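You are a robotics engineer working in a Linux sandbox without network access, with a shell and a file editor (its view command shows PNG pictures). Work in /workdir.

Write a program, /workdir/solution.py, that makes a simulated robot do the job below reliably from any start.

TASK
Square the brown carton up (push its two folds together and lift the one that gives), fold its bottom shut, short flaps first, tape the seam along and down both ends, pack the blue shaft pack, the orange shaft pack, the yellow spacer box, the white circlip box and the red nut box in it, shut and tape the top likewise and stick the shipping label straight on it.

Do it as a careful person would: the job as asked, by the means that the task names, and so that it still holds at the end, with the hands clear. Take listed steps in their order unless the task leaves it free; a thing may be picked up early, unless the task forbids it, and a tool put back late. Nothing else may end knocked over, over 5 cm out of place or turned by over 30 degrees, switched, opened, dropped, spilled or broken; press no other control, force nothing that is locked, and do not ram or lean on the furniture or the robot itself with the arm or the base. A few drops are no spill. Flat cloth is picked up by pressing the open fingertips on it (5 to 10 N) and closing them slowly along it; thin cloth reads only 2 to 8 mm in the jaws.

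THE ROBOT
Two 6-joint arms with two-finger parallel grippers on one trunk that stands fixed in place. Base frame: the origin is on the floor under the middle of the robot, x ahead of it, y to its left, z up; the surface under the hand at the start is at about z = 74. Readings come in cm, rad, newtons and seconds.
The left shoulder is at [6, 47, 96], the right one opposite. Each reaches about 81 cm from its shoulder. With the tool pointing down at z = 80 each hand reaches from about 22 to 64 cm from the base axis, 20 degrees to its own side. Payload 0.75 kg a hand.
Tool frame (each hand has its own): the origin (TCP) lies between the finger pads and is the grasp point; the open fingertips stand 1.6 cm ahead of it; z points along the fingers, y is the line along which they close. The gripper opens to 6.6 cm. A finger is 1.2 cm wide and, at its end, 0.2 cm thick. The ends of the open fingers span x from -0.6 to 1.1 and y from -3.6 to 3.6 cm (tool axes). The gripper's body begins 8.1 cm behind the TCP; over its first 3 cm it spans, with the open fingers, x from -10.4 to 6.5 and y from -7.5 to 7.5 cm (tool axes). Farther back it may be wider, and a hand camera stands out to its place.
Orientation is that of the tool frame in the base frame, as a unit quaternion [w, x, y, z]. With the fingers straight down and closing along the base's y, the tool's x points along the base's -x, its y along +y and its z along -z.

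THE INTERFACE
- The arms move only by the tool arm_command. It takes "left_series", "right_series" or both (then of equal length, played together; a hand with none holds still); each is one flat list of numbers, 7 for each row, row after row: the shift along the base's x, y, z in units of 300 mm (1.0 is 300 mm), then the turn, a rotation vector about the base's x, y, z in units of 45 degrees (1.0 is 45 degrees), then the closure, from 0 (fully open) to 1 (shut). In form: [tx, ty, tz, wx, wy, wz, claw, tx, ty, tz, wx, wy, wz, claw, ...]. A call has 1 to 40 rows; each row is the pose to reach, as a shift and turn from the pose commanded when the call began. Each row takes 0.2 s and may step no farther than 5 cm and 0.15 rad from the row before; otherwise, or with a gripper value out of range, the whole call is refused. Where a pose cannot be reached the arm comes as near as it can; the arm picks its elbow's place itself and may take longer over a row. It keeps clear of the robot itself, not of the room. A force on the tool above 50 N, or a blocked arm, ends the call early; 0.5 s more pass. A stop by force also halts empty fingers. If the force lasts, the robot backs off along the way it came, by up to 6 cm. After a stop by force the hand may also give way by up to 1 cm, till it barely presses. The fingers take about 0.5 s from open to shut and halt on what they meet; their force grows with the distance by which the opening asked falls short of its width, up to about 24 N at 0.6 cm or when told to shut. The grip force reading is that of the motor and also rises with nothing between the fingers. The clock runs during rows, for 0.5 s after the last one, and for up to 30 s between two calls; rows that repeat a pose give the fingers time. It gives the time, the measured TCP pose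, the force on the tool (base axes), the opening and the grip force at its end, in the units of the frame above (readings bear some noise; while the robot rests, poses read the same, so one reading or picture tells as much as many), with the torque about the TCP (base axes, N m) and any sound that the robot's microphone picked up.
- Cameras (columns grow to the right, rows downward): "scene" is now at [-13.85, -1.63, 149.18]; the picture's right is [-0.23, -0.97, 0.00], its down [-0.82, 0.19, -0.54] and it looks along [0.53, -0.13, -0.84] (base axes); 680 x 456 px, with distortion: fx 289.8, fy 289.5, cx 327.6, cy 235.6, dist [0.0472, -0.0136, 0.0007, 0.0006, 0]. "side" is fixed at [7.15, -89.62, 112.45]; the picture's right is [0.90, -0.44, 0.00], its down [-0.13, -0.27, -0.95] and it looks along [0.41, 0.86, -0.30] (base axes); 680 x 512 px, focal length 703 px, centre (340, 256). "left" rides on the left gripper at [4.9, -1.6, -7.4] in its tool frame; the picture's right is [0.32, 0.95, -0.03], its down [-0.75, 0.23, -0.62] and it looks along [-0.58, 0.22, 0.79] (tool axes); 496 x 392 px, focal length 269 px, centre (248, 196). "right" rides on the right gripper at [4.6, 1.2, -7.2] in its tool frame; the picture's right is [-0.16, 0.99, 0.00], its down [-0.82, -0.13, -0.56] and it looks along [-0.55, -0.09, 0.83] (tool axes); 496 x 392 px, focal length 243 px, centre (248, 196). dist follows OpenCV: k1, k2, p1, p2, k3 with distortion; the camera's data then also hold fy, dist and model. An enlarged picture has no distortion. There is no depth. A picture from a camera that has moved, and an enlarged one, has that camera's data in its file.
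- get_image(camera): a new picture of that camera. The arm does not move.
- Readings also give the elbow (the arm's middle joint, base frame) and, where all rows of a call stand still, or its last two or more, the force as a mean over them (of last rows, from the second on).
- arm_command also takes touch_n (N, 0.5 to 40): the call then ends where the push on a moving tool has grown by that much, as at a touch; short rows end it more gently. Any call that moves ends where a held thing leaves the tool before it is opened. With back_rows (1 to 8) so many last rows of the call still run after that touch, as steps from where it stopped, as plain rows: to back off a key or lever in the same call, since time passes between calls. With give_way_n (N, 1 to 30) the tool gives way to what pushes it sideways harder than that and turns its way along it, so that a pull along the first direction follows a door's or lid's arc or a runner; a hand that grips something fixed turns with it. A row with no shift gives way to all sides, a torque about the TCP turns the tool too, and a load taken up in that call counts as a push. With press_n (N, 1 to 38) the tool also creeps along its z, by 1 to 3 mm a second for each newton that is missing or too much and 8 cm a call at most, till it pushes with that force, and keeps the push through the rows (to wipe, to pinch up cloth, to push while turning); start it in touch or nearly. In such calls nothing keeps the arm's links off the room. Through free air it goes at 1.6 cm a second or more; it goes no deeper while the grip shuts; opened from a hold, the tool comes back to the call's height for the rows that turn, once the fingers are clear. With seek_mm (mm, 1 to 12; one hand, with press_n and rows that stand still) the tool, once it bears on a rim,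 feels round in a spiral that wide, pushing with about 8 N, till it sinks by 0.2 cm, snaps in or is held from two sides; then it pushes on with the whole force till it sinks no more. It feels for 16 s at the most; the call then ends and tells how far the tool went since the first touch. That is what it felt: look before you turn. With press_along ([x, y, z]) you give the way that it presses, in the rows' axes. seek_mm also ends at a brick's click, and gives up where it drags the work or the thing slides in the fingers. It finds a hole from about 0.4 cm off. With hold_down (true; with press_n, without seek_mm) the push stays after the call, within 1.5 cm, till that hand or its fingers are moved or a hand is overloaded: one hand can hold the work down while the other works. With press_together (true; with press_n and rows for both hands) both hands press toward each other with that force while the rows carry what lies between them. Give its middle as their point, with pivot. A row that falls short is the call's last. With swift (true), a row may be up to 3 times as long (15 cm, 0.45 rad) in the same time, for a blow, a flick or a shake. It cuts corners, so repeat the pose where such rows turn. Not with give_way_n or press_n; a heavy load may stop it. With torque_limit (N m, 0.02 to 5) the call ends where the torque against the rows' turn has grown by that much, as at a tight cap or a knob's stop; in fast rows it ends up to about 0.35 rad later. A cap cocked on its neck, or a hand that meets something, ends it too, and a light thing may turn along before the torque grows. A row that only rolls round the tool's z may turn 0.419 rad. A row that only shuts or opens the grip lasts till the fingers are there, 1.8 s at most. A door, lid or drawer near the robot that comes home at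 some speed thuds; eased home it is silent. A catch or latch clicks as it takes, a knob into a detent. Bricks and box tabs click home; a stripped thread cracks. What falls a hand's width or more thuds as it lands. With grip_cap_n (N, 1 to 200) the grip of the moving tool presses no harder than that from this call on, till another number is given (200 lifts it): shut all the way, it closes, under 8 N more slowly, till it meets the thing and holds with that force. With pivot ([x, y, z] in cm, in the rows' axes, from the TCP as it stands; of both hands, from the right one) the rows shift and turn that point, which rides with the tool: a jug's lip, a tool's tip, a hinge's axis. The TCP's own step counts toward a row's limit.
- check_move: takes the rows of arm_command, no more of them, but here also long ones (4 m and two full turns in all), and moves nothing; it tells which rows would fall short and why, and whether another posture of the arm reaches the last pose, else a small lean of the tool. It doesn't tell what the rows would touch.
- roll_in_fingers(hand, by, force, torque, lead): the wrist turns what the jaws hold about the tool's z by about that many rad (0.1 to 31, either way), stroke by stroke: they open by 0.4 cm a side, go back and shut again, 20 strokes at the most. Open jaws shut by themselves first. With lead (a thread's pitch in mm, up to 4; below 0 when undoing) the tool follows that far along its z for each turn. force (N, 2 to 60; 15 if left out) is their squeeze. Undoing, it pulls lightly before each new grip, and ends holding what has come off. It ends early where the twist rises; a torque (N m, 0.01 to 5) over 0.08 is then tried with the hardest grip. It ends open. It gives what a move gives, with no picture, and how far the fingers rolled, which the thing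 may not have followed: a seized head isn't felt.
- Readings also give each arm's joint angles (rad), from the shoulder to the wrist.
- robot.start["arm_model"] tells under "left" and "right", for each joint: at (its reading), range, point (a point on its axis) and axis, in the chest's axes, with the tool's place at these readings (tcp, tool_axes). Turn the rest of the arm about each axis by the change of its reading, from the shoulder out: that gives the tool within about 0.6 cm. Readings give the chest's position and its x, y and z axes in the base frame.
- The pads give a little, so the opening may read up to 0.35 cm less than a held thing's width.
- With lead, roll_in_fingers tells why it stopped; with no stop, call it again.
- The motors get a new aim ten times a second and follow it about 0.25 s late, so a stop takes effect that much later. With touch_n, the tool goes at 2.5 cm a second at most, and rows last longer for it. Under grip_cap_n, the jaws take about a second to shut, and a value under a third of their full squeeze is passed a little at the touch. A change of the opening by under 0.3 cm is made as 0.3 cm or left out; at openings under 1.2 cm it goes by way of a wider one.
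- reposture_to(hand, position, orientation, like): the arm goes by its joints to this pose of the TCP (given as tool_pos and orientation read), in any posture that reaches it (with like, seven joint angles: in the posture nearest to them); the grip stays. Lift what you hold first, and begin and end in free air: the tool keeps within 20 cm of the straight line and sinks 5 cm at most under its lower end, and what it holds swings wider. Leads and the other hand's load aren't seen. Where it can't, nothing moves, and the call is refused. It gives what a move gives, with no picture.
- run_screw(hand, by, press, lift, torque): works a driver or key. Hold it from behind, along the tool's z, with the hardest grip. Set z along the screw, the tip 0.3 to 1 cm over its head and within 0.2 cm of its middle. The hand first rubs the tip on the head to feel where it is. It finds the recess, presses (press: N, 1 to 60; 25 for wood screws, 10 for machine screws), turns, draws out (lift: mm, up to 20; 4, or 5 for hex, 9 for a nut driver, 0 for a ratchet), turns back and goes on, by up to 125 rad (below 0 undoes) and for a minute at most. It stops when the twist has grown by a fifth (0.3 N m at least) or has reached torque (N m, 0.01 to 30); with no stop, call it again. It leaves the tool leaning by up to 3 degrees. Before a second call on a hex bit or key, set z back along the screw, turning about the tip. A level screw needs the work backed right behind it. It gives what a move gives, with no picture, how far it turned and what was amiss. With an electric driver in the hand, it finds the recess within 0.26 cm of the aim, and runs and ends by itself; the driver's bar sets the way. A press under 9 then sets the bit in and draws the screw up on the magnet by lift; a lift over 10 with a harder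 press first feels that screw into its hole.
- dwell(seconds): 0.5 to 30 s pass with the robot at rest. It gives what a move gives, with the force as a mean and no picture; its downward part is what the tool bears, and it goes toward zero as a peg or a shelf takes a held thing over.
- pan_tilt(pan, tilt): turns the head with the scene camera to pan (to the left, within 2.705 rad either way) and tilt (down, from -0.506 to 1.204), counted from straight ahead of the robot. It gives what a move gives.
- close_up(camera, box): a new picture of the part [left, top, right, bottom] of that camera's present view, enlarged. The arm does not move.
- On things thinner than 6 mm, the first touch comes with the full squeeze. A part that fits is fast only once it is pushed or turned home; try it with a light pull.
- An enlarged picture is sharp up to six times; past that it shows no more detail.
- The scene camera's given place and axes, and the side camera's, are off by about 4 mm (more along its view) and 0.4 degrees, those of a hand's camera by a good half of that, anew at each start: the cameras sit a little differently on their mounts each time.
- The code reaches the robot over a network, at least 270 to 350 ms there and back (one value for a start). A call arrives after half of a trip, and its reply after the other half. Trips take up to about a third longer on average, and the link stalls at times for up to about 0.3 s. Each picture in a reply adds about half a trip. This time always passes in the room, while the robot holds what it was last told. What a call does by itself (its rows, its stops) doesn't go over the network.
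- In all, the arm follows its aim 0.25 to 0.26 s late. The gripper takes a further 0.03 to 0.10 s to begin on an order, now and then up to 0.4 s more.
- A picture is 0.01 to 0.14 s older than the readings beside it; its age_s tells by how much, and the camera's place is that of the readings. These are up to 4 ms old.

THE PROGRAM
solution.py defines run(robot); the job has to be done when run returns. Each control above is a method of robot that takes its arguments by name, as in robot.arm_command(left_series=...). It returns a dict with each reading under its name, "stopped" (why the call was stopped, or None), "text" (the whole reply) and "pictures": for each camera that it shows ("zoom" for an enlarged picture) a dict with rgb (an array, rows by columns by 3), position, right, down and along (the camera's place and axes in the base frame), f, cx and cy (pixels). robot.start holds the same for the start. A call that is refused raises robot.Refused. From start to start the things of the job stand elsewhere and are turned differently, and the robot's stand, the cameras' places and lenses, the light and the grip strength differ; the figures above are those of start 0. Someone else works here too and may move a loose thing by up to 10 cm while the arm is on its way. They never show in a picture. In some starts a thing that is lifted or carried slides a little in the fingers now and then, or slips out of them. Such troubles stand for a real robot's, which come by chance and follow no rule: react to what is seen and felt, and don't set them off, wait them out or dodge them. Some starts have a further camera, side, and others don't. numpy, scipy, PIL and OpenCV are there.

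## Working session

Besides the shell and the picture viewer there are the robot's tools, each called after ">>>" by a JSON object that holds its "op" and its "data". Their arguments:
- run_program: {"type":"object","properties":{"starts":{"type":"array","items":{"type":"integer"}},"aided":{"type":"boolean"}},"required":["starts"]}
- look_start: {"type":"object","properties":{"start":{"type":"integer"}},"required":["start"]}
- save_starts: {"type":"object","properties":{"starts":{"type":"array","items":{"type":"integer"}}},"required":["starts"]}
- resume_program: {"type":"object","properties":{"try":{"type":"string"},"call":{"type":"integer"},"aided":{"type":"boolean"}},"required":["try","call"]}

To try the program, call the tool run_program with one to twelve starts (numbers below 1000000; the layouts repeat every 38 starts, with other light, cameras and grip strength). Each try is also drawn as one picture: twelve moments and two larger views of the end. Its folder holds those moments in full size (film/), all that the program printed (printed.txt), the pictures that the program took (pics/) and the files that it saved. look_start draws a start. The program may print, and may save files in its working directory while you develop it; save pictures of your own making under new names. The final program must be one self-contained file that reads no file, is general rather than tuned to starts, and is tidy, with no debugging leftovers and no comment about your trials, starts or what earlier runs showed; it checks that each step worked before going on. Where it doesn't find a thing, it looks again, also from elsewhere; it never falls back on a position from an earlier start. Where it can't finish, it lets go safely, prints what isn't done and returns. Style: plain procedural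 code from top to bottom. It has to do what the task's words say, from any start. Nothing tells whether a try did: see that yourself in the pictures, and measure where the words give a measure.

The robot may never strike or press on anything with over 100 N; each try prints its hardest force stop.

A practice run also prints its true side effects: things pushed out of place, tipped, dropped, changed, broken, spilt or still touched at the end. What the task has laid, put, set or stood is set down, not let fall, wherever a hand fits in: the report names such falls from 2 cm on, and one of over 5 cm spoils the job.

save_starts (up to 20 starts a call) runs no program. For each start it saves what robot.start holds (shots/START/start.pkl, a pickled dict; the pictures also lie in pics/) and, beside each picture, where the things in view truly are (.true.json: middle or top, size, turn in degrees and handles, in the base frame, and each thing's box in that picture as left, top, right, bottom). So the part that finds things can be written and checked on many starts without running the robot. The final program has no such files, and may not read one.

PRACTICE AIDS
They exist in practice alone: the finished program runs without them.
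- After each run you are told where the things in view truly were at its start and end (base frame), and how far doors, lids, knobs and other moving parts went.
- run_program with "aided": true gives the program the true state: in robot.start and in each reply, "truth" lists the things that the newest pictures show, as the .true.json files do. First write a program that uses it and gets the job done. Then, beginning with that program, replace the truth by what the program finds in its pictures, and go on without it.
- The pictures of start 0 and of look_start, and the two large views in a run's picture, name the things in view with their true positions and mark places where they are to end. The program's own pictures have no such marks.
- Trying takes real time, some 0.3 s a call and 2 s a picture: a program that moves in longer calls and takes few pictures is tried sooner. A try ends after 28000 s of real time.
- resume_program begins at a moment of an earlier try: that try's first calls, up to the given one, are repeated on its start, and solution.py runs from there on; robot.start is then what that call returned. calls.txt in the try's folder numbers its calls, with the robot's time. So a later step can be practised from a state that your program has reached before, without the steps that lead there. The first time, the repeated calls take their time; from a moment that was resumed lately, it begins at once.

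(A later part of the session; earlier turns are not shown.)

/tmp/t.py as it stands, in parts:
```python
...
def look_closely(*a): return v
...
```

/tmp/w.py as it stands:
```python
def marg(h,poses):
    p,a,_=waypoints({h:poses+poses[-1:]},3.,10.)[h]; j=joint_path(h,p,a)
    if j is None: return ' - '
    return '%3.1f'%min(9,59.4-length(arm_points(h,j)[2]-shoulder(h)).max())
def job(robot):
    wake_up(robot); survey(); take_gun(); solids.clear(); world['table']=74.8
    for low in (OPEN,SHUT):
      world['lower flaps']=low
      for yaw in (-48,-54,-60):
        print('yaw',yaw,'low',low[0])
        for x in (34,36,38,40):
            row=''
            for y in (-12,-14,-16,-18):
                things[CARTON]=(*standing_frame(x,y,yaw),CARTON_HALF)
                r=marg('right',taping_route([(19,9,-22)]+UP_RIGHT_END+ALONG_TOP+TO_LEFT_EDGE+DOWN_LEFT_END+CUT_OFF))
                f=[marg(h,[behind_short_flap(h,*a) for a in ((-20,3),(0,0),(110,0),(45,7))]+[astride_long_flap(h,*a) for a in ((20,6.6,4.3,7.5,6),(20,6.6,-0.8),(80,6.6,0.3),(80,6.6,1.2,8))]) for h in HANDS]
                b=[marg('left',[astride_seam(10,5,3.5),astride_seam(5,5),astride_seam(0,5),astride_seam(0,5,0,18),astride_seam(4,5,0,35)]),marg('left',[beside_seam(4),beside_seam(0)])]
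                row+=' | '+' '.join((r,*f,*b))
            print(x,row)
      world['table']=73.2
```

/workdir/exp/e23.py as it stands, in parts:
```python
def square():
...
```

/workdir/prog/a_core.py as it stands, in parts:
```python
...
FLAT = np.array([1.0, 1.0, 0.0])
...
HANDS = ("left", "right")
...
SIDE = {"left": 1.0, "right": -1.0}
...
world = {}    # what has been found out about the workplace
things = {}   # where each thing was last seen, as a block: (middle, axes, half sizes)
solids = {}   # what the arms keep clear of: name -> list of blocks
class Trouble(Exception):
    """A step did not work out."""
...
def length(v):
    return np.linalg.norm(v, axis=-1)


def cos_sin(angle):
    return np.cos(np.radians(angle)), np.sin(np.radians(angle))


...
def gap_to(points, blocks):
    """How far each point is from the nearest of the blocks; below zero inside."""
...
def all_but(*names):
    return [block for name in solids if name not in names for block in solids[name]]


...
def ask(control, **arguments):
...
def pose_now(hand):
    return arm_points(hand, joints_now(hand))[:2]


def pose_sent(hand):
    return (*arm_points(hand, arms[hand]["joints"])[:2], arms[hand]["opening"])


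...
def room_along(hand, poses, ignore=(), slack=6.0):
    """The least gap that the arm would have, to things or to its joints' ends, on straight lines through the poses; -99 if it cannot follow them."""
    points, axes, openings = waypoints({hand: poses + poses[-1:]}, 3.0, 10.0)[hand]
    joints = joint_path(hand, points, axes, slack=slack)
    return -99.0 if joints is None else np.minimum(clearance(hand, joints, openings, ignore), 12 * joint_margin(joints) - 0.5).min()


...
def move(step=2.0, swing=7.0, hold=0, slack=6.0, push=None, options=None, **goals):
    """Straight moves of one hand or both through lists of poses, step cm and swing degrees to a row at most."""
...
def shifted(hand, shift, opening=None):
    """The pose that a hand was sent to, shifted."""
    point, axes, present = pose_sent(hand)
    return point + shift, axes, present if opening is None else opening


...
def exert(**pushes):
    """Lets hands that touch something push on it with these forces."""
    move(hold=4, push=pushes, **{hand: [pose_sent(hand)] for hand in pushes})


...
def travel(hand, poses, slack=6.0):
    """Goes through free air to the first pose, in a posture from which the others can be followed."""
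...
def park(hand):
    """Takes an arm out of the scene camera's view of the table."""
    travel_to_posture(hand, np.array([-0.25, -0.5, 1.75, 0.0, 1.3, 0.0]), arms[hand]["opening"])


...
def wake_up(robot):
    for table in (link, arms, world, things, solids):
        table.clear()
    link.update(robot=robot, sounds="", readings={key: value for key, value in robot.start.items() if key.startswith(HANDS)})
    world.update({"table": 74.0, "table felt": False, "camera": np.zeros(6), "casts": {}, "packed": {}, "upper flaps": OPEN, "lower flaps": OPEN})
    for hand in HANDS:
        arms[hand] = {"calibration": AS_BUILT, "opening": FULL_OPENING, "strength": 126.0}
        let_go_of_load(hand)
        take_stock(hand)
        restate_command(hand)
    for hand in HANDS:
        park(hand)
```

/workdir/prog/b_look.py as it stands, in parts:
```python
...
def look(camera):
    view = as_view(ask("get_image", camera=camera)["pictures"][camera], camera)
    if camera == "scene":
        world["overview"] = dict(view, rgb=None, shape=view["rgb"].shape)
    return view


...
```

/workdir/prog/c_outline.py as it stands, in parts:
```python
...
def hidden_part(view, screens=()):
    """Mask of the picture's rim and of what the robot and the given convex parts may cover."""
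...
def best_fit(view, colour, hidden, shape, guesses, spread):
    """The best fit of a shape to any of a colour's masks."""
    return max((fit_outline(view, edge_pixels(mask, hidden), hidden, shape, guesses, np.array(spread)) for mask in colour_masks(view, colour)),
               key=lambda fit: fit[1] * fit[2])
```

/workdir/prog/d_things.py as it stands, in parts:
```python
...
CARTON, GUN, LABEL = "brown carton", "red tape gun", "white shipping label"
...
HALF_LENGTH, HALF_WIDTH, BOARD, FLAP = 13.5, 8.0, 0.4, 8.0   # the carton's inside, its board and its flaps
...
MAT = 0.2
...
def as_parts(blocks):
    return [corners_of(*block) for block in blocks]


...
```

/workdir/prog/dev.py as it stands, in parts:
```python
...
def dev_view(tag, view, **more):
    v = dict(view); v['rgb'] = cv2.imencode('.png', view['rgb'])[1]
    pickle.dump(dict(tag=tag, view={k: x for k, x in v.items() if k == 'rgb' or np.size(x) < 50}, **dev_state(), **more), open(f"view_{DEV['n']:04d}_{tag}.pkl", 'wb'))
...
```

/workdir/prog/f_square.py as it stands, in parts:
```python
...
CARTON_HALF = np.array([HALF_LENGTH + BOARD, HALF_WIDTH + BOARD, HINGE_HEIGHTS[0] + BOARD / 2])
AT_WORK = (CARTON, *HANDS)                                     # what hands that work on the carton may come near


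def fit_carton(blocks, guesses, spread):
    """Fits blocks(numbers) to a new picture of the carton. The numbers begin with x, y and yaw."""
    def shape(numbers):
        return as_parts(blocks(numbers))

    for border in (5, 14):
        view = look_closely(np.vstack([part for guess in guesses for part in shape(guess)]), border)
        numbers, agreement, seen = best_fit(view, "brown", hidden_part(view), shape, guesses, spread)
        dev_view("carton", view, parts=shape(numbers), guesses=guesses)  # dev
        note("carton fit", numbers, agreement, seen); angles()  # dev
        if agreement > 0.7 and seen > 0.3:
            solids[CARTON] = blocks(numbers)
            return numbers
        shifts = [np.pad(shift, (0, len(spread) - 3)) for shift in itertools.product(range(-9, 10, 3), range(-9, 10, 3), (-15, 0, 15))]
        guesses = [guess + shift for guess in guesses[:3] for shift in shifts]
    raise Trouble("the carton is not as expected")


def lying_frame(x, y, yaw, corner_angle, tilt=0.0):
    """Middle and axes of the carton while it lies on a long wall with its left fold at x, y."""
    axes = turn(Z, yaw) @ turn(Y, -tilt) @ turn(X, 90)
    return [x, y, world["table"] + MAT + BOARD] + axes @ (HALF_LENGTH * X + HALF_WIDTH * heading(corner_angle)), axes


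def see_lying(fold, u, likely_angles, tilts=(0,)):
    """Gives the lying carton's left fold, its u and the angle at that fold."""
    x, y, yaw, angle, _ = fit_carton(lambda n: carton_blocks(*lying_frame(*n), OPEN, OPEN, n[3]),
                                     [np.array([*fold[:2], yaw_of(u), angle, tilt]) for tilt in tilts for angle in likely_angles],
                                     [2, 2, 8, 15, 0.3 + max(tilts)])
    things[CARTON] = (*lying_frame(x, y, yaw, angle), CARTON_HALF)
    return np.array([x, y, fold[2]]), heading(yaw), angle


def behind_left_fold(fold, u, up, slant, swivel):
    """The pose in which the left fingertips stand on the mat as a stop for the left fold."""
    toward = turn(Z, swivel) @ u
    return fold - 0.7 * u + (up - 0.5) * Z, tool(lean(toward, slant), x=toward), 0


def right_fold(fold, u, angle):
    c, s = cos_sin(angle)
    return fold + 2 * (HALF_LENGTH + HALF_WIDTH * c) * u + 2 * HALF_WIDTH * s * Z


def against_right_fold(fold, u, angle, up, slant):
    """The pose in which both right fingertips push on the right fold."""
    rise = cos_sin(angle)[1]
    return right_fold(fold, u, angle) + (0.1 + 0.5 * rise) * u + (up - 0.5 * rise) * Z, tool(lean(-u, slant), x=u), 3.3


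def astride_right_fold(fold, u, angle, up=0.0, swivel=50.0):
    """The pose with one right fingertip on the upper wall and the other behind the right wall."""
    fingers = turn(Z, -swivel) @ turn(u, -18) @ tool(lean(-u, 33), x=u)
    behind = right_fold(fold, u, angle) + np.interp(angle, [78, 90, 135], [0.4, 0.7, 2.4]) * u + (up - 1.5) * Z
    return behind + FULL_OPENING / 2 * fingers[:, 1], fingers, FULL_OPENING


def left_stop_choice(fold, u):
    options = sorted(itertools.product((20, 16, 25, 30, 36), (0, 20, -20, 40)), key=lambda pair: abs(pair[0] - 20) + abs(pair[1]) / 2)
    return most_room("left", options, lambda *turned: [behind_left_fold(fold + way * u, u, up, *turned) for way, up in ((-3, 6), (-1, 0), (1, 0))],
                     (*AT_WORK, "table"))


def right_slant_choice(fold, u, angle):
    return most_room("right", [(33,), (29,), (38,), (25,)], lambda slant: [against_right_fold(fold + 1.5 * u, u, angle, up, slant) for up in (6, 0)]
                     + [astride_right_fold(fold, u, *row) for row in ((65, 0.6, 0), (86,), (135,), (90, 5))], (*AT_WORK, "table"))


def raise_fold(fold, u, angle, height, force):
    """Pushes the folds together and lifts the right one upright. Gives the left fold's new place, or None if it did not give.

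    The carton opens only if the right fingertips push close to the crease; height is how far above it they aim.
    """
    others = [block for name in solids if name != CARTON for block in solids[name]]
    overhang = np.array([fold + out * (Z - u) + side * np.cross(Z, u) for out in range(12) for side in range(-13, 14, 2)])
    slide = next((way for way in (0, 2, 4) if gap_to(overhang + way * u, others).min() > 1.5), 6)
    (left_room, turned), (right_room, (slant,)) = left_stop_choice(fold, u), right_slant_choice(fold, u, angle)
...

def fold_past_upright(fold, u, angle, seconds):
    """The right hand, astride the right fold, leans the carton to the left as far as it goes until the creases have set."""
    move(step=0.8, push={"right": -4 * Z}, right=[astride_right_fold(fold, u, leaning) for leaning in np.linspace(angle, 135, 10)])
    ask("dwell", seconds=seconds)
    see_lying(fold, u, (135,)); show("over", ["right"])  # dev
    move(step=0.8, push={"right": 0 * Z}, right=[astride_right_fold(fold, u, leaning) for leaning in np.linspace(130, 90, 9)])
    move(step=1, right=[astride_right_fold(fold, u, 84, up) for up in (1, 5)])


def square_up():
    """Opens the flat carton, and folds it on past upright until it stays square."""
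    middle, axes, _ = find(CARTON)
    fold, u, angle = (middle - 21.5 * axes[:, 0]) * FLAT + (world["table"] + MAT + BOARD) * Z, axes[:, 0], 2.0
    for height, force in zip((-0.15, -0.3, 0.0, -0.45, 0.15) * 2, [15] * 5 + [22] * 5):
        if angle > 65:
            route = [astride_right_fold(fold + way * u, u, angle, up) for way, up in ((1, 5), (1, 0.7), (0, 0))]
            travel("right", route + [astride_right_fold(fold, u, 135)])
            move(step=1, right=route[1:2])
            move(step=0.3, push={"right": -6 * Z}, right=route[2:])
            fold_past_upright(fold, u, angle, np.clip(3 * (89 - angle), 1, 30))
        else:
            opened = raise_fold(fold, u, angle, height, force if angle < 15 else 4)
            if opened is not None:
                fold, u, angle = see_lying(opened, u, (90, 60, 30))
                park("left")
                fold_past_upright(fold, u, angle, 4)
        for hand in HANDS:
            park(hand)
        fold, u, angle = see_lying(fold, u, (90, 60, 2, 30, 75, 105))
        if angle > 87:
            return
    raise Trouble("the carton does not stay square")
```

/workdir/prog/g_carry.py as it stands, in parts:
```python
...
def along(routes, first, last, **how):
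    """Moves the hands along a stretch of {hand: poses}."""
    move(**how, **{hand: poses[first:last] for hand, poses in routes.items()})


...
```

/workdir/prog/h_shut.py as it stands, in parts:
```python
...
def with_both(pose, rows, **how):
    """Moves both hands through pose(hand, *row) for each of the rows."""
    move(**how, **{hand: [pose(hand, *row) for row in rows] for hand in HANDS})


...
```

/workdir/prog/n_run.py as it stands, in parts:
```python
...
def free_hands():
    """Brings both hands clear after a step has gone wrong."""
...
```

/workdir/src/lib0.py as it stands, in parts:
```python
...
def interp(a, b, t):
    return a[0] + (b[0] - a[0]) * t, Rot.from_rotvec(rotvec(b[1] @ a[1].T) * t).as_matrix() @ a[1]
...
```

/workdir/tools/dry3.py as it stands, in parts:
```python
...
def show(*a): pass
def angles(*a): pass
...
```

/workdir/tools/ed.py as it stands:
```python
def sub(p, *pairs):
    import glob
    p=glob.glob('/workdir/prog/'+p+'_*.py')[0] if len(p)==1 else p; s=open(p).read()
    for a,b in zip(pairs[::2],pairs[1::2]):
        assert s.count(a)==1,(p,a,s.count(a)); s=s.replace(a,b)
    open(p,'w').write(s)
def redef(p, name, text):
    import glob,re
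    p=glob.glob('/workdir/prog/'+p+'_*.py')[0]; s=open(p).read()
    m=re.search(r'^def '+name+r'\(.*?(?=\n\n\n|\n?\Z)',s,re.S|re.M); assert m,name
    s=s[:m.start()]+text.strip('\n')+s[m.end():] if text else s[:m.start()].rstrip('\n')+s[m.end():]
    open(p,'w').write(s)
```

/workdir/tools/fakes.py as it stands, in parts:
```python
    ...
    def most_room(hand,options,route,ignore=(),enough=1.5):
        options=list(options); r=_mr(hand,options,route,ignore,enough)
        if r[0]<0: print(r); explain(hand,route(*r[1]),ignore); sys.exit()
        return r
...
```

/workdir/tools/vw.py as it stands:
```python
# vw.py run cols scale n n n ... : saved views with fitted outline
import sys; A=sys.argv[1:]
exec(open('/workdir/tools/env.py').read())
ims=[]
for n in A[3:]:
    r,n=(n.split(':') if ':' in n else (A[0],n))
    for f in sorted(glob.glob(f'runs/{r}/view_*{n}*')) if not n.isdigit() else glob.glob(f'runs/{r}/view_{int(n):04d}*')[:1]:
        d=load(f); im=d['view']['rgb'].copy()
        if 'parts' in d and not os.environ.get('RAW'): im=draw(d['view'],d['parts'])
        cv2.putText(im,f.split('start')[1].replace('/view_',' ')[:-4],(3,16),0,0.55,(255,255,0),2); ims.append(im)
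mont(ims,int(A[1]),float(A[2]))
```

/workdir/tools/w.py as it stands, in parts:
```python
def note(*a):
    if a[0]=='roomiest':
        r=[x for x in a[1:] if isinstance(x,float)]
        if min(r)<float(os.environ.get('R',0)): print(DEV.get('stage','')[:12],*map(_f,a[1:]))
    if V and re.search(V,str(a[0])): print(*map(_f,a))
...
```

```bash
cd /workdir && cat prog/g_carry.py prog/h_shut.py prog/k_flip.py; RAW=1 python3 tools/vw.py 084_start7 4 0.55 180 184 084_start23:187 084_start23:191
```

```text
# ------------------------------------------------------------------ carrying the carton

def standing_frame(x, y, yaw):
    """Middle and axes of the standing carton: on its open flaps or, once it is turned over, on its bottom."""
    return np.array([x, y, world["table"] + MAT + (HINGE_HEIGHTS[0] + FLAP if world["lower flaps"] == OPEN else CARTON_HALF[2])]), turn(Z, yaw)


def note_standing(place):
    things[CARTON] = (*standing_frame(*place), CARTON_HALF)
    solids[CARTON] = carton_blocks(*standing_frame(*place), world["upper flaps"], world["lower flaps"])


def see_standing(*likely_flaps):
    """Looks at the standing carton; gives its middle, u and w, and notes the angles of its upper flaps."""
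    middle, axes, _ = things[CARTON]
    numbers = fit_carton(lambda n: carton_blocks(*standing_frame(*n[:3]), np.minimum(n[4:], 92), world["lower flaps"], n[3]),
                         [np.array([*middle[:2], yaw_of(axes[:, 0]), 90, *flaps]) for flaps in likely_flaps or [world["upper flaps"]]],
                         [2, 2, 8, 3 if world["lower flaps"] == OPEN else 0.5, 12, 12, 12, 12])
    things[CARTON] = middle, axes, _ = (*standing_frame(*numbers[:3]), CARTON_HALF)
    world["upper flaps"] = np.minimum(numbers[4:], 90)
    return middle, axes[:, 0], axes[:, 1]


def come_to_carton(plan):
    """Takes hands to the start of the routes that plan() gives as {hand: poses}; anew if the carton was moved meanwhile."""
    for _ in range(4):
        routes, (middle, axes, half) = plan(), things[CARTON]
        for hand in routes:
            travel(hand, routes[hand])
        if axes[2, 2] > 0.5:
            see_standing()
        else:
            see_lying(middle - HALF_LENGTH * axes[:, 0], axes[:, 0], [90])
        if length(corners_of(*things[CARTON]) - corners_of(middle, axes, half)).max() < 0.8:
            return routes
    raise Trouble("the carton does not keep still")


def along(routes, first, last, **how):
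    """Moves the hands along a stretch of {hand: poses}."""
    move(**how, **{hand: poses[first:last] for hand, poses in routes.items()})


def on_short_flap(hand, middle, axes, pitch, splay, back=0.0, opening=0.0):
    """The pose in which a hand pinches the upper short flap on its side, clear of the far flap."""
    flap = turn(Y, -SIDE[hand] * splay)
    fingers = flap @ turn(X, -pitch) @ tool(-Z, x=-Y)
    tip = [-SIDE[hand] * END, np.interp(pitch, [0, 25, 37, 49], [0, 3, 1.8, 0]), HINGE_HEIGHTS[1]] + 4.9 * flap[:, 2]
    return middle + axes @ (tip + back * fingers[:, 2] / fingers[2, 2]), axes @ fingers, opening


def carrying_route(hand, goal, lift, pitch, splay):
    """Poses that come at a short flap, lift the carton, stand it at the goal and leave it."""
    middle, axes, _ = things[CARTON]
    start, tilt = np.array([*middle[:2], yaw_of(axes[:, 0])]), 90 * (axes[2, 2] < 0.5)
    frames = [(middle + lift * Z, axes)]
    for t in np.linspace(0.1, 1, 10):
        place, level = standing_frame(*(start + t * (goal - start)))
        c, s = cos_sin(tilt * (1 - t))
        frames.append((place + (lift + CARTON_HALF[1] * s + (HINGE_HEIGHTS[0] + FLAP) * (c - 1)) * Z, level @ turn(X, tilt * (1 - t))))
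    return ([on_short_flap(hand, middle, axes, pitch, splay, back, 5.8) for back in (4.6, 0)]
            + [on_short_flap(hand, *frame, pitch, splay) for frame in frames + [standing_frame(*goal)]]
            + [on_short_flap(hand, *standing_frame(*goal), angle, splay, back, 4.5) for angle, back in ((pitch, 0), (min(pitch, -10), 5.5))])


def carry_by_flaps(goal, lift=1.5, bearing=0.0):
    """Takes the lying or standing carton by its short flaps and stands it at the goal (x, y, yaw)."""
    best_pitch = 25 if things[CARTON][1][2, 2] < 0.5 else -5
    grips = sorted(itertools.product(range(-29, 50, 6), (10, 16, 4)), key=lambda grip: abs(grip[0] - best_pitch) + 3 * abs(grip[1] - 10))

    def route_of(hand):
        return carrying_route(hand, goal, lift, *roomiest(hand, grips, lambda *grip: carrying_route(hand, goal, lift, *grip), AT_WORK))

    routes = come_to_carton(lambda: {hand: route_of(hand) for hand in HANDS})
    along(routes, 1, 2)
    set_jaws(0, HANDS)
    show("pinch")  # dev
    along(routes, 2, 3, step=0.4, push=dict.fromkeys(HANDS, bearing * Z))
    along(routes, 3, -3, step=1.5, swing=5)
    show("carried"); look("scene"); angles()  # dev
    along(routes, -3, -2, step=0.4, push=dict.fromkeys(HANDS, 0 * Z))
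    along(routes, -2, -1, hold=2)
    along(routes, -1, None)
    note_standing(goal)
# ------------------------------------------------------------------ folding the flaps

def on_carton(tip, fingers, opening, hand="right"):
    """A pose that is given in the carton's own frame; for the left hand, turned by half a turn about the carton's middle."""
    middle, axes, _ = things[CARTON]
    axes = axes @ turn(Z, 180 * (hand == "left"))
    return middle + axes @ tip, axes @ fingers, opening


def with_both(pose, rows, **how):
    """Moves both hands through pose(hand, *row) for each of the rows."""
    move(**how, **{hand: [pose(hand, *row) for row in rows] for hand in HANDS})


def behind_short_flap(hand, angle, back=0.0):
    """A pose with both fingertips on the outside of a short flap."""
    return on_carton([END + back, 0, HINGE_HEIGHTS[1]] + turn(Y, -angle) @ [0.7, 0, 5], tool(lean(-X, 50), x=-Z), 5.6, hand)


def astride_long_flap(hand, roll, opening, up, back=0.0, aside=3.2):
    """A pose with one finger outside a long flap and the other, whose place is given, over the short flap beside it."""
    fingers = turn(Y, 62) @ turn(Z, -roll) @ tool(-Z, x=X)
    return on_carton([END - 4.3 + back, -aside, HINGE_HEIGHTS[1] + up] + opening / 2 * fingers[:, 1], fingers, opening, hand)


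def astride_seam(up, opening, across=0.0, slant=45.0):
    """The left hand's pose with a fingertip over each long flap."""
    return on_carton([-11, across, CARTON_HALF[2] + 0.3 + up], tool(lean(X, slant), x=-X), opening)


def crease_short_flaps():
    """Folds both short flaps in at once, so that the pushes balance. They spring back half way."""
    routes = come_to_carton(lambda: {hand: [behind_short_flap(hand, -20, back) for back in (3, 1)]
                                     + [behind_short_flap(hand, angle) for angle in (0, 22, 45, 70, 90, 110)] for hand in HANDS})
    along(routes, 1, None, step=0.8)
    look("scene"); angles("shorts")  # dev
    with_both(behind_short_flap, [(80,), (45,), (45, 7)], step=1.2)


def draw_long_flaps_over():
    """Each hand holds a short flap down with one finger, and draws a long flap over it with the other."""
    near, _, far, _ = world["upper flaps"]
    see_standing((near, 55, far, 55))
    aside = 4.6 - 6 * np.tan(np.radians(np.clip(min(world["upper flaps"][::2]), -25, 10)))
    with_both(astride_long_flap, [(20, 6.6, up, back, aside) for up, back in ((4.3, 7.5), (4.3, 2), (3.2, 0))] + [(20, 6.6, -0.8)], step=1.2)
    exert(left=-12 * Z, right=-12 * Z)
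    with_both(astride_long_flap, [(35, 6.6, -0.3), (48, 6.6, 0), (62, 6.6, 0.2), (80, 6.6, 0.3)], step=1)
    show("rolled"); look("scene"); angles()  # dev
    with_both(astride_long_flap, [(80, 4.6, 0.3), (80, 2.2, 0.3)], step=0.3, hold=3)
    show("closed")  # dev
    see_standing((65, 90, 65, 90), (30, 90, 30, 90))


def press_long_flaps_down():
    """The left hand takes both long flaps over from above, and presses them shut once the right hand is out."""
    move(step=0.5, hold=1, push={"left": 0 * Z}, left=[astride_long_flap("left", 80, 6.6, 0.4)])
    move(step=1.2, left=[astride_long_flap("left", 80, 6.6, up, back) for up, back in ((0.8, 0), (0.9, 4), (1.2, 8))])
    see_standing((65, 90, 33, 86))
    route = [astride_seam(up, 6.6, across) for up, across in ((10, 3.5), (6, 3), (5.2, 0), (2.6, 0))]
    travel("left", route)
    move(step=0.8, left=route[1:])
    look("scene"); angles("astride")  # dev
    move(step=0.4, hold=1, push={"right": 0 * Z}, right=[astride_long_flap("right", 80, 4.5, 0.3)])
    move(step=1, right=[astride_long_flap("right", 80, 4.5, up, back) for up, back in ((0.5, 0), (0.7, 4), (1.1, 8))])
    look("scene"); angles("out")  # dev
    move(step=0.6, left=[astride_seam(1, 6.6), astride_seam(0, 5)])
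    exert(left=-12 * Z)


def fold_shut():
    """Folds the short flaps in and the long ones over them. The left hand stays and holds these down."""
    see_standing()
    crease_short_flaps()
    draw_long_flaps_over()
    ckpt()  # dev
    press_long_flaps_down()
    park("right")
    see_standing(SHUT, (45, 90, 90, 90), (90, 90, 45, 90))
    show("held", ["left"])  # dev
# ------------------------------------------------------------------ turning the carton over

def on_end_wall(hand, frame, height, twist, tilt, out=0.0, up=0.0):
    """The pose in which both pads of a hand bear on the end wall on its side."""
    half_turn = turn(Z, 180 * (hand == "left"))
    tip = [CARTON_HALF[0] + 0.6 * abs(cos_sin(tilt)[1]) + out, 0, height]
    return in_frame((frame[0] + up * Z, frame[1] @ half_turn), tip, turn(X, twist) @ tool(lean(-X, 90 - tilt), x=Z), FULL_OPENING)


def squeezing_route(hand, goal, way, twist, tilt):
    """Poses that come at an end wall, carry the carton to the goal and leave it. With a way of 1 or -1 they roll it over."""
    middle, axes, _ = things[CARTON]
    start, height = np.array([*middle[:2], yaw_of(axes[:, 0])]), -1.5 if way else 2.5
    poses = [on_end_wall(hand, (middle, axes), height, twist, tilt, out, up) for out, up in ((2.5, 6), (2, 0), (0, 0))]
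    for t, lift in [(t, 2.5 if way else 0.8) for t in np.linspace(0, 1, 19)] + [(1, 0)]:
        (place, level), (c, s) = standing_frame(*(start + t * (goal - start))), cos_sin(180 * t * abs(way))
        rolled = level @ turn(X, 180 * t * way)
        above_mat = (place[2] - world["table"] - MAT + height) * c if c > 0 else (height - CARTON_HALF[2]) * c
        frame = place * FLAT + (world["table"] + MAT + min(above_mat + lift + 20 * s, 21)) * Z - height * rolled[:, 2], rolled
        poses.append(on_end_wall(hand, frame, height, twist, tilt * c))
    return poses + [on_end_wall(hand, frame, height, twist, tilt * c, out, up) for out, up in ((2.5, 0.3), (3, 7))]


def carry_by_ends(goal, way=0):
    """Takes the standing carton between both hands and stands it at the goal; with a way of 1 or -1, the other way up."""
    grips = sorted(itertools.product(range(-180, 180, 10), (17, -17)), key=lambda grip: -grip[1] * cos_sin(grip[0])[0])

    def route_of(hand):
        return squeezing_route(hand, goal, way, *roomiest(hand, grips, lambda *grip: squeezing_route(hand, goal, way, *grip), AT_WORK))

    def squeeze(yaw):
        return {hand: 18 * SIDE[hand] * heading(yaw) for hand in HANDS}

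    routes = come_to_carton(lambda: {hand: route_of(hand) for hand in HANDS})
    along(routes, 1, 2)
    along(routes, 2, 3, step=0.5)
    exert(**squeeze(yaw_of(things[CARTON][1][:, 0])))
    show("squeeze")  # dev
    along(routes, 3, 4, step=0.6)
    along(routes, 4, -3, step=1.5, swing=5, push=squeeze(goal[2]))
    show("carried"); look("scene"); angles()  # dev
    along(routes, -3, -2, step=0.4, hold=1)
    exert(left=0 * Z, right=0 * Z)
    along(routes, -2, None, step=1.2)
    if way:
        world.update({"lower flaps": SHUT, "upper flaps": OPEN})
    note_standing(goal)
```

View /workdir/v/a.png

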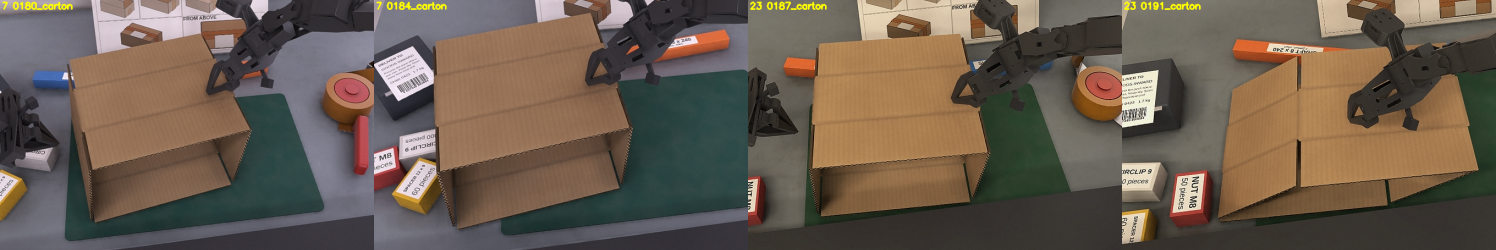

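```bash
cd /workdir && cat tools/ed.py tools/dry3.py tools/fakes.py tools/w.py tools/dryall.sh; sed -n 120,178p prog/e_calibrate.py
```

```text
def sub(p, *pairs):
    import glob
    p=glob.glob('/workdir/prog/'+p+'_*.py')[0] if len(p)==1 else p; s=open(p).read()
    for a,b in zip(pairs[::2],pairs[1::2]):
        assert s.count(a)==1,(p,a,s.count(a)); s=s.replace(a,b)
    open(p,'w').write(s)
def redef(p, name, text):
    import glob,re
    p=glob.glob('/workdir/prog/'+p+'_*.py')[0]; s=open(p).read()
    m=re.search(r'^def '+name+r'\(.*?(?=\n\n\n|\n?\Z)',s,re.S|re.M); assert m,name
    s=s[:m.start()]+text.strip('\n')+s[m.end():] if text else s[:m.start()].rstrip('\n')+s[m.end():]
    open(p,'w').write(s)
# dry3.py exp.py starts... : ideal robot, vision replaced by expectation
import sys; A=sys.argv[1:]
exec(open('/workdir/tools/env.py').read())
sys.path.insert(0,'/workdir/tools'); from lay import truth
V=os.environ.get('V')
def note(*a):
    if V and re.search(V,str(a[0])): print('  ',*map(_f,a))
def show(*a): pass
def angles(*a): pass
def ckpt(n=''): DEV['stage']=n
class Rb:
    Refused=KeyError
    def rd(s): return dict(link['readings'],text='',stopped=None,clock=Rb.t,pictures=dict(Rb.start['pictures'],zoom=Rb.start['pictures']['scene']))
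    def arm_command(s,**kw):
        for h in HANDS:
            if h+'_series' in kw:
                r=np.array(kw[h+'_series']).reshape(-1,7); r=np.vstack([np.zeros(7),r]); R=matrix_of(r[:,3:6]*np.pi/4)
                assert len(r)<=41 and length(np.diff(r[:,:3],axis=0)).max()*30<=5 and angle_between(R[1:],R[:-1]).max()<=0.15,'step'
        Rb.t+=0.2*len(r)+0.7
        return s.rd()
    def __getattr__(s,n): return lambda **kw:s.rd()
def dev_moved(h,row,stop,o): link['readings'][h+'_joint angles']=list(np.insert(row[6:12],2,0))
def survey():
    T=truth(Rb.s); world['table']=T['yellow spacer box']['foot_top_z'][0] if 'yellow spacer box' in T else 74; world['table felt']=True
    solids["back of the table"] = [([102, 0, 90], np.eye(3), [25, 100, 25])]; look('scene')
    for n in HALF_SIZES:
        t=T.get(n.replace('white ship','ship'))
        if not t: continue
        c=np.array(t['centre'])+(8*heading(t['yaw']) if n==CARTON else 0); yaw=t['yaw']+90*(n==LABEL)
        if n!=GUN and heading(yaw)@(X if n==LABEL else -Y)<0: yaw+=180
        note_place(n,as_block(n,[*c[:2],yaw,t['size'][0]/7.44 if n in BOXES else 1,0]))
    note_place(GUN,as_block(GUN,[*json.load(open('/workdir/tools/guns.json'))[str(Rb.s)],1,0])); m=json.load(open('/workdir/tools/mats.json'))[str(Rb.s)]; note_table(np.array([*m[:2],world['table']]),turn(Z,m[2]))
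def find(n): return things[n]
def fit_carton(blocks,guesses,spread): solids[CARTON]=blocks(guesses[0]); return guesses[0]
if os.path.exists('/workdir/tools/fakes.py'): exec(open('/workdir/tools/fakes.py').read())
exec(open(A[0]).read())
for s in (range(38) if A[1]=='all' else map(int,A[1:])):
    Rb.s=s; Rb.t=0; Rb.start=pickle.load(open(f'/workdir/shots/{s}/start.pkl','rb')); DEV['n']=0; DEV.pop('left',0); t0=time.time()
    try: job(Rb()); print(s,'ok',round(Rb.t),DEV['n'],round(time.time()-t0,1))
    except Trouble as e: snap(); print(s,'TROUBLE',e,[f'{f.name}:{f.lineno}' for f in traceback.extract_tb(e.__traceback__)][1:])
def explain(hand,poses,ignore=AT_WORK):
    points,axes,op=waypoints({hand:poses+poses[-1:]},3.0,10.0)[hand]; o=postures_for(hand,points,axes); m=joint_margin(o)
    for k in range(len(o)): print(hand,points[k],o[k,0],o[k,1,3:],m[k],clearance(hand,o[k,:1],op.max(),ignore))
if os.environ.get('X'):
    _mr=most_room
    def most_room(hand,options,route,ignore=(),enough=1.5):
        options=list(options); r=_mr(hand,options,route,ignore,enough)
        if r[0]<0: print(r); explain(hand,route(*r[1]),ignore); sys.exit()
        return r
def spotted(n,*a):
    note_place(n,things[n]); return True
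def dev_gun(*a): pass
def gripped(*a): return True
def heard(s): return 9
def see_in_hand(h): pass
def dev_inside(h): pass
def worst(hand,poses,ignore=AT_WORK):
    p,a,op=waypoints({hand:poses+poses[-1:]},3.0,10.0)[hand]; j=joint_path(hand,p,a)
    if j is None:
        o=postures_for(hand,p,a); m=joint_margin(o).max(1); k=m.argmin(); return 'unreach %d/%d'%(k,len(m)),o[k,0].round(2),round(m[k],2)
    c=clearance(hand,j,op.max(),ignore); k=c.argmin(); P,r=arm_balls(hand,j[k:k+1],op.max()); P=P[0]
    g={n:gap_to(P,b)-r for n,b in solids.items() if n not in ignore}; g['plat']=np.hypot(np.maximum(P[:,0]-18,0),np.maximum(P[:,2]-83.5,0))-1.2-r
    if 'table' not in ignore: g['table']=P[:,2]-world['table']-r
    n=min(g,key=lambda n:g[n].min()); return '%.1f at %d/%d'%(c[k],k,len(c)),n,int(g[n].argmin()),round(float(g[n].min()),1)
def dev_label(t): pass

def snap(extra=()):
    k=4; im=np.full((290,400,3),255,np.uint8)
    def px(p): return np.int32(np.c_[(55-p[:,1])*k,(86-p[:,0])*k])
    def poly(b,c,t=-1):
        h=cv2.convexHull(px(corners_of(*b))); cv2.fillConvexPoly(im,h,c) if t<0 else cv2.polylines(im,[h],True,c,1)
    col={'blue':(0,80,255),'orange':(255,140,0),'yellow':(220,200,0),'white':(150,150,150),'red':(230,0,0),'brown':(200,160,110)}
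    poly(world['table top'],(232,232,240)); poly(world['mat'],(200,230,200))
    for n in things:
        for b in solids.get(n,[]): poly(b,(40,40,40) if n==LABEL else col[n.split()[0]],1 if b[2][2]<0.1 else -1)
    for P in ('packing place','taping place'): poly((*standing_frame(*world[P]),CARTON_HALF),(0,150,0),1)
    for b in extra: poly(b,(255,0,255),1)
    for h in HANDS: cv2.circle(im,px(shoulder(h)[None])[0].tolist(),int(58*k),(170,170,255),1)
    cv2.putText(im,str(Rb.s),(3,285),0,0.6,(0,0,0),2); cv2.rectangle(im,(0,0),(399,289),(0,0,0),1); np.save(f'/tmp/snap_{Rb.s}.npy',im)
confirmed=spotted
def note(*a):
    if a[0]=='roomiest':
        r=[x for x in a[1:] if isinstance(x,float)]
        if min(r)<float(os.environ.get('R',0)): print(DEV.get('stage','')[:12],*map(_f,a[1:]))
    if V and re.search(V,str(a[0])): print(*map(_f,a))
def dev_steps(steps):
    for h in HANDS: arms[h]['strength']=float(os.environ.get('S',126))
    return [s for s in steps if not (os.environ.get('NP') and 'packing the' in s[0])]
def dev_trouble(t): raise t
job=run
#!/bin/bash
# dryall.sh exp.py [starts]: two processes; output sorted in /tmp/all.txt
cd /workdir; E=$1; shift; S=${@:-$(seq 0 37)}; export OMP_NUM_THREADS=1 OPENBLAS_NUM_THREADS=1; rm -f /tmp/dry_*.txt
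echo $S | tr ' ' '\n' | xargs -P2 -I{} sh -c "timeout ${T:-200} python3 -u tools/dry3.py $E {} > /tmp/dry_{}.txt 2>&1"
for s in $S; do echo "[$s] $(sed 's/ shaft pack//; s/ spacer box\| circlip box\| nut box//; s/.run:[0-9]*., //g; s/.dev_trouble:[0-9]*., //; s/^ *//' /tmp/dry_$s.txt | tr '\n' ';')"; done > /tmp/all.txt
def feel_table():
    """Finds the table's height by a light touch on the flat carton, beside its left fold."""
    middle, axes, half = find(CARTON)
    spot, fingers = middle - 19.5 * axes[:, 0] + 0.7 * Z, tool(lean(axes[:, 0], 40), x=-Z)
    travel("left", [(spot + 6 * Z, fingers, 0), (spot - 2 * Z, fingers, 0)])
    move(left=[(spot + 1.5 * Z, fingers, 0)])
    for depth in (0.6, 1.1, 1.6, 2.1):
        move(step=0.5, hold=1, left=[(spot - depth * Z, fingers, 0)])
        height = pose_now("left")[0][2]
        show("touch", ["left"])  # dev
        if height > spot[2] - depth + 0.55:
            world.update({"table": height - 1.45, "table felt": True})
            note("table", world["table"], "by size", middle[2] - half[2])  # dev
            move(left=[(spot + 8 * Z, fingers, 0)])
            park("left")
            return
    raise Trouble("the carton is not felt where it is seen")


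def find_table():
    """Finds the green mat, and with it the table's edges and two places for the carton that both hands reach."""
    def shape(numbers):
        return [corners_of(np.array([*numbers[:2], world["table"] + MAT]), turn(Z, numbers[2]), [24, 15, 0])]

    middle, axes, _ = things[CARTON]
    guesses = [np.add([*middle[:2], yaw_of(axes[:, 0])], shift) for shift in itertools.product((-4, 0, 4), range(-6, 7, 3), range(-20, 21, 5))]
    view = look_closely(corners_of(*things[CARTON]), 10)
    hidden = hidden_part(view, as_parts([block for name in things for block in solids[name]]))
    (x, y, yaw), agreement, _ = best_fit(view, "green", hidden, shape, guesses, [3, 3, 10])
    dev_view("mat", view, parts=shape([x, y, yaw])); note("mat", x, y, yaw, agreement, _)  # dev
    if agreement < 0.5:
        raise Trouble("the mat is not to be found")
    note_table(np.array([x, y, world["table"]]), turn(Z, yaw))


def note_table(mat_middle, axes):
    """The table's top goes on for 30 cm to the left of the mat, and for 3 cm in front of it."""
    world["mat"] = (mat_middle, axes, np.array([24.0, 15.0, 99.0]))
    world["table top"] = (mat_middle + 17 * axes[:, 1], axes, np.array([54.0, 35.0, 99.0]))
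    front = mat_middle - 18 * axes[:, 1]
    edge = front[0] - (front[1] + 4) * axes[0, 0] / axes[1, 0]
    ahead = max(np.clip(edge - 23, -2, 0), edge - 30)
    world["packing place"] = np.array([35 + ahead, 0.6 * ahead, -90])
    world["taping place"] = np.array([max(37.5, edge + 7.7), -15, -52.5])


def survey():
    """Finds all things roughly, calibrates clear of them, and then finds them exactly."""
    solids["back of the table"] = [([102, 0, 90], np.eye(3), [25, 100, 25])]
    names = (CARTON, LABEL, GUN, *PACKS, *sorted(BOXES, key=lambda name: "white" in name))
    views = look_around()
    for name in names:
        if not searched_out(name, views):
            find(name)
    calibrate()
    feel_table()
    for name in names:
        find(name)
    find_table()
```

```bash
cd /workdir && cat > /tmp/e.py <<'EOF'
exec(open('/workdir/tools/ed.py').read())
redef('f','fit_carton','''
def fit_carton(blocks, guesses, spread):
    """Fits blocks(numbers) to a new picture of the carton, and searches for it if need be. The numbers begin with x, y and yaw."""
    def shape(numbers):
        return as_parts(blocks(numbers))

    def fitted(border, groups):
        view = look_closely(np.vstack([part for group in groups for part in shape(group[0])]), border)
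        fit = max((best_fit(view, "brown", hidden_part(view), shape, group, spread) for group in groups), key=lambda fit: fit[1] * fit[2])
        dev_view("carton", view, parts=shape(fit[0]), guesses=guesses); note("carton fit", *fit); angles()  # dev
        return fit[0], fit[1] > 0.7 and fit[2] > 0.3

    numbers, sure = fitted(5, [guesses])
    if not sure:
        steps = (0, 3.5, -3.5, 7, -7, 10.5, -10.5)
        shifts = np.pad(list(itertools.product(steps, steps, (0, 15, -15))), ((0, 0), (0, len(spread) - 3)))
        numbers, sure = fitted(5, [[fitted(15, [guess + shifts for guess in guesses])[0]]])
    if not sure:
        raise Trouble("the carton is not as expected")
    solids[CARTON] = blocks(numbers)
    return numbers
''')
sub('f','''    things[CARTON] = (*lying_frame(x, y, yaw, angle), CARTON_HALF)
''','''    things[CARTON], world["corner angle"] = (*lying_frame(x, y, yaw, angle), CARTON_HALF), angle
''')
sub('a','"packed": {}, "upper flaps"','"packed": {}, "corner angle": 2.0,\n                  "upper flaps"')
redef('f','left_stop_choice','''
def raising_routes(fold, u, angle, slide, left_slant, swivel, right_slant):
    """{hand: poses} that open the carton to just past upright. Meanwhile it slides to the right, so that the left hand has room to lean back."""
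    routes = {hand: [] for hand in HANDS}
    for t in np.linspace(0, 1, 14):
        rising, share = angle + t * (PAST_UPRIGHT - angle), min(1.5 * t, 1)
        place, up = fold + share * slide * u, np.interp(t, [0, 0.15, 1], [0, 0.7, 1.3])
        routes["left"].append(behind_left_fold(place - 0.4 * t * u, u, up, max(left_slant, rising - 56), (1 - share) * swivel))
        routes["right"].append(against_right_fold(place, u, rising, -0.15, right_slant) if rising < 54 else
                               astride_right_fold(place, u, rising, np.interp(rising, [80, 95], [0.7, 0]), np.interp(rising, [58, 78], [0, 50])))
    return routes
''')
redef('f','right_slant_choice','''
def squaring_plan(fold, u, angle):
    """The least room that the hands will have, and (slide, left slant, left swivel, right slant)."""
    turns = sorted(itertools.product((20, 16, 25, 30, 36), (0, 20, -20, 40)), key=lambda pair: abs(pair[0] - 20) + abs(pair[1]) / 2)
    ignore = (*AT_WORK, "table")
    left_room, turned = most_room("left", [(max(slant, angle - 56), swivel) for slant, swivel in turns], lambda *turned: [
        behind_left_fold(fold + way * u, u, up, *turned) for way, up in ((-2, 6), (-1, 0), (1, 0))], ignore)
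    right_room, (slant,) = most_room("right", [(33,), (29,), (38,), (25,)], lambda slant: [
        against_right_fold(fold + 1.5 * u, u, angle, up, slant) for up in (6, 0)], ignore)
    swept = np.array([fold + way * u + up * Z + side * np.cross(Z, u) for side in range(-13, 14, 2)
                      for way, up in [(-out, out) for out in range(12)] + [(way, 0) for way in range(16, 29, 2)]])
    rooms = {}
    for slide in range(0, 13, 2):
        routes, place = raising_routes(fold, u, angle, slide, *turned, slant), fold + slide * u
        routes["left"] += leaving_left_fold(place, u)
        routes["right"] += [astride_right_fold(place, u, *row) for row in ((135,), (84, 5))]
        rooms[slide] = min(gap_to(swept + slide * u, all_but(CARTON)).min(), *(room_along(hand, routes[hand][3:], ignore) for hand in HANDS))
        if rooms[slide] > 1.5:
            break
    slide = max(rooms, key=rooms.get)
    note("roomiest", left_room, turned, right_room, slant, rooms[slide], slide)  # dev
    return min(left_room, right_room, rooms[slide]), (slide, *turned, slant)
''')
sub('f','''def right_fold(''','''def leaving_left_fold(fold, u):
    return [behind_left_fold(fold - way * u, u, up, PAST_UPRIGHT - 56, 0) for way, up in ((2, 1.3), (3.5, 3), (6, 9))]


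def right_fold(''','''come near
''','''come near
PAST_UPRIGHT = 101.0                                           # from this corner angle on, a push from above leans the carton over
''')
redef('f','raise_fold','''
def take_folds(fold, u, angle, plan, height, force):
    """Brings the hands to the folds. Of a flat carton, they push these together and lift the right one.

    Gives the corner angle that the carton has then, or None if it has been moved or did not give.
    It gives only if the right fingertips push close to the crease; height is how far above it they aim.
    """
    first = {hand: poses[0] for hand, poses in raising_routes(fold, u, angle, *plan).items()}

    def at(hand, back, up=0.0):
        return first[hand][0] - SIDE[hand] * back * u + (up + height * (hand == "right")) * Z, *first[hand][1:]

    def lifted(more):
        return {"left": [first["left"]], "right": [against_right_fold(fold, u, angle + more, height - 0.15, plan[-1])]}

    for hand, poses in raising_routes(fold, u, angle, *plan).items():
        travel(hand, [at(hand, 1.3, 6)] + poses)
    with_both(at, [(1.3, 2)])
    if length(see_lying(fold, u, [angle])[0] - fold) < 0.6:
        move(step=0.6, left=[at("left", back) for back in (0.5, 0, 0)], right=[at("right", back) for back in (1.4, 0.9, -0.1)])
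        if angle > 12:
            return angle
        note("touch", height, pose_now("left")[0][2] - fold[2], pose_now("right")[0][2] - fold[2] - 0.56)  # dev
        exert(left=force * u, right=-force * u)
        note("push", force, pose_now("left")[0][2] - fold[2], pose_now("right")[0][2] - fold[2] - 0.56, [(pose_now(hand)[0] - pose_sent(hand)[0]) @ u * SIDE[hand] for hand in HANDS])  # dev
        if sum((pose_now(hand)[0] - pose_sent(hand)[0]) @ u * SIDE[hand] for hand in HANDS) < 1.8:
            move(step=0.5, **lifted(14))
            if see_lying(fold, u, angle + np.array([14, 0, 7, 22]), (0, 5))[2] > angle + 7:
                move(step=1, push={"left": 4 * u, "right": -4 * u}, **lifted(22))
                return angle + 22
        move(step=0.5, push=dict.fromkeys(HANDS, 0 * u), **lifted(3))
    with_both(at, [(1.3, 1), (1.3, 6)])
    return None


def raise_fold(fold, u, angle, plan):
    """Opens the carton between the hands until the right hand alone can hold it. Gives its left fold, u and corner angle."""
    routes = raising_routes(fold, u, angle, *plan)
    along(routes, 1, 9, step=1, push={"left": u, "right": -u})
    along(routes, 9, None, step=0.6, push={"right": -8 * Z - 2 * u})
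    show("forked")  # dev
    place = fold + plan[0] * u
    held = see_lying(place, u, (PAST_UPRIGHT, 70, 40), (0, 3))[2] > 93
    if not held:
        move(step=1, push={"right": 0 * Z}, right=[shifted("right", 6 * Z + u)])
    move(step=1, push={"left": 0 * u}, left=leaving_left_fold(place, u))
    park("left")
    return see_lying(place, u, (PAST_UPRIGHT, 115, 70, 40))
''')
redef('f','fold_past_upright','''
def lean_over(fold, u, angle, seconds):
    """The right hand, astride the right fold, leans the carton to the left as far as it goes until the creases have set."""
    move(step=0.8, push={"right": -4 * Z}, right=[astride_right_fold(fold, u, leaning) for leaning in np.linspace(angle + 4, 135, 8)])
    ask("dwell", seconds=seconds)
    look("scene"); angles("over"); show("over", ["right"])  # dev
    move(step=0.8, push={"right": 0 * Z}, right=[astride_right_fold(fold, u, leaning) for leaning in np.linspace(130, 90, 9)])
    move(step=1, right=[astride_right_fold(fold, u, 84, up) for up in (1, 5)])
''')
redef('f','square_up','''
def square_up():
    """Opens the flat carton, and folds it on past upright until it stays square."""
    (middle, axes, _), angle = things[CARTON], world["corner angle"]
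    u = axes[:, 0]
    fold = (middle - (HALF_LENGTH + HALF_WIDTH * cos_sin(angle)[0]) * u) * FLAT + (world["table"] + MAT + BOARD) * Z
    for height, force in zip((0, -0.15, 0.15, -0.3, 0.3) * 2, [15] * 5 + [22] * 5):
        fold, u, angle = see_lying(fold, u, (angle, 90, 2, 22, 45, 70, 110))
        if angle > 87:
            return
        room, plan = squaring_plan(fold, u, angle)
        if room < -1:
            raise Trouble("the hands have no room at the carton's folds")
        opened = take_folds(fold, u, angle, plan, height - 0.5 * (12 < angle < 54), force)
        if opened:
            seconds = 4 if angle < 65 else min(3 * (90 - angle), 30)
            fold, u, angle = raise_fold(fold, u, opened, plan)
            if angle > 90:
                lean_over(fold, u, angle, seconds)
        free_hands()
    raise Trouble("the carton does not stay square")
''')
sub('tools/dry3.py','''def fit_carton(blocks,guesses,spread): solids''','''def fit_carton(blocks,guesses,spread):
    if len(guesses)==7 and guesses[0][3]>95: guesses=guesses[1:]
    solids''')
EOF
python3 /tmp/e.py && cat > /tmp/q.py <<'EOF'
exec(open('/workdir/tools/w.py').read())
def dev_steps(steps): return steps[:5]
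EOF
time R=1.2 T=100 tools/dryall.sh /tmp/q.py; sed 's/making room[^;]*;//g' /tmp/all.txt | cut -c1-230
```

```text
[0] squaring the 1.56 (20 0) 0.50 25 2.02 10;standing it  left 0.33 (49 16);standing it  right -0.05 (49 4);0 ok 192 79 2.5;
[1] squaring the 2.02 (16 0) 1.16 25 1.85 8;1 ok 165 67 1.8;
[2] squaring the 2.85 (20 0) 0.50 25 0.74 12;standing it  left 0.08 (49 10);2 ok 167 67 1.7;
[3] 3 ok 161 66 1.7;
[4] squaring the 1.27 (36 20) 1.55 25 0.54 0;4 ok 278 111 3.7;
[5] squaring the 2.02 (16 0) 0.84 25 -0.05 12;5 ok 201 80 2.2;
[6] standing it  left 0.43 (49 16);standing it  right 0.43 (49 16);6 ok 159 66 2.3;
[7] squaring the 1.92 (20 0) 0.50 25 -1.42 8;7 TROUBLE the hands have no room at the carton's folds ['square_up:178'];
[8] standing it  left 1.15 (49 16);standing it  right 0.45 (37 4);8 ok 208 83 2.3;
[9] squaring the 2.38 (20 0) 4.50 33 0.35 2;9 ok 121 51 1.6;
[10] squaring the 0.42 (36 40) -1.50 25 -99.00 0;10 TROUBLE the hands have no room at the carton's folds ['square_up:178'];
[11] squaring the 2.05 (16 0) 0.64 25 1.88 8;standing it  right 0.43 (49 16);11 ok 193 79 2.2;
[12] squaring the 1.57 (20 0) 0.93 25 0.72 10;standing it  right 0.83 (49 16);12 ok 189 79 2.1;
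[13] 13 ok 209 82 2.9;
[14] squaring the 3.12 (20 0) 0.27 25 1.86 8;14 ok 120 51 1.7;
[15] 15 ok 161 66 1.9;
[16] squaring the 2.45 (20 0) 0.50 25 1.72 8;standing it  right 0.23 (49 10);16 ok 191 80 3.1;
[17] 17 ok 194 80 2.7;
[18] 18 ok 122 51 2.0;
[19] squaring the -99.00 (20 0) 2.91 33 -99.00 0;19 TROUBLE the hands have no room at the carton's folds ['square_up:178'];
[20] 20 ok 156 66 2.3;
[21] squaring the 1.57 (20 0) 1.51 29 1.16 6;21 ok 165 67 2.2;
[22] squaring the 3.79 (20 0) -0.13 25 1.52 4;22 ok 166 67 2.3;
[23] squaring the 2.52 (20 0) 1.08 25 2.02 6;standing it  left 0.13 (49 10);standing it  right 0.13 (49 10);23 ok 198 81 3.1;
[24] squaring the 1.73 (25 40) -1.70 25 -99.00 0;24 TROUBLE the hands have no room at the carton's folds ['square_up:178'];
[25] squaring the 2.53 (20 0) 0.71 25 1.25 10;25 ok 170 67 1.7;
[26] standing it  right 1.05 (49 16);26 ok 158 66 2.4;
[27] standing it  left 0.22 (49 16);standing it  right 0.13 (49 16);27 ok 198 81 2.1;
[28] squaring the 1.96 (16 0) 1.59 25 -0.22 6;28 ok 123 51 1.7;
[29] squaring the 2.20 (20 20) 3.63 33 0.47 4;standing it  right 0.13 (49 16);29 ok 195 80 2.1;
[30] squaring the 2.72 (20 0) 1.61 25 0.40 0;30 ok 123 51 1.1;
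[31] squaring the 1.69 (25 20) 1.45 25 -0.00 2;standing it  right 0.34 (49 16);31 ok 195 80 2.7;
[32] squaring the 1.92 (16 0) 0.24 25 1.77 8;32 ok 160 65 2.1;
[33] squaring the 1.94 (16 0) 0.50 25 1.61 12;33 ok 186 80 2.3;
[34] squaring the 1.96 (16 0) 1.08 25 1.80 8;34 ok 171 67 2.2;
[35] squaring the 2.01 (16 0) 1.81 25 1.04 6;standing it  right 0.10 (49 16);35 ok 162 66 1.9;
[36] 36 TROUBLE a box is in the carton's way ['make_room:279'];
[37] squaring the 0.55 (36 40) 0.76 25 -99.00 0;37 TROUBLE the hands have no room at the carton's folds ['square_up:178'];
real	0m55.580s
user	1m41.357s
sys	0m3.906s
```

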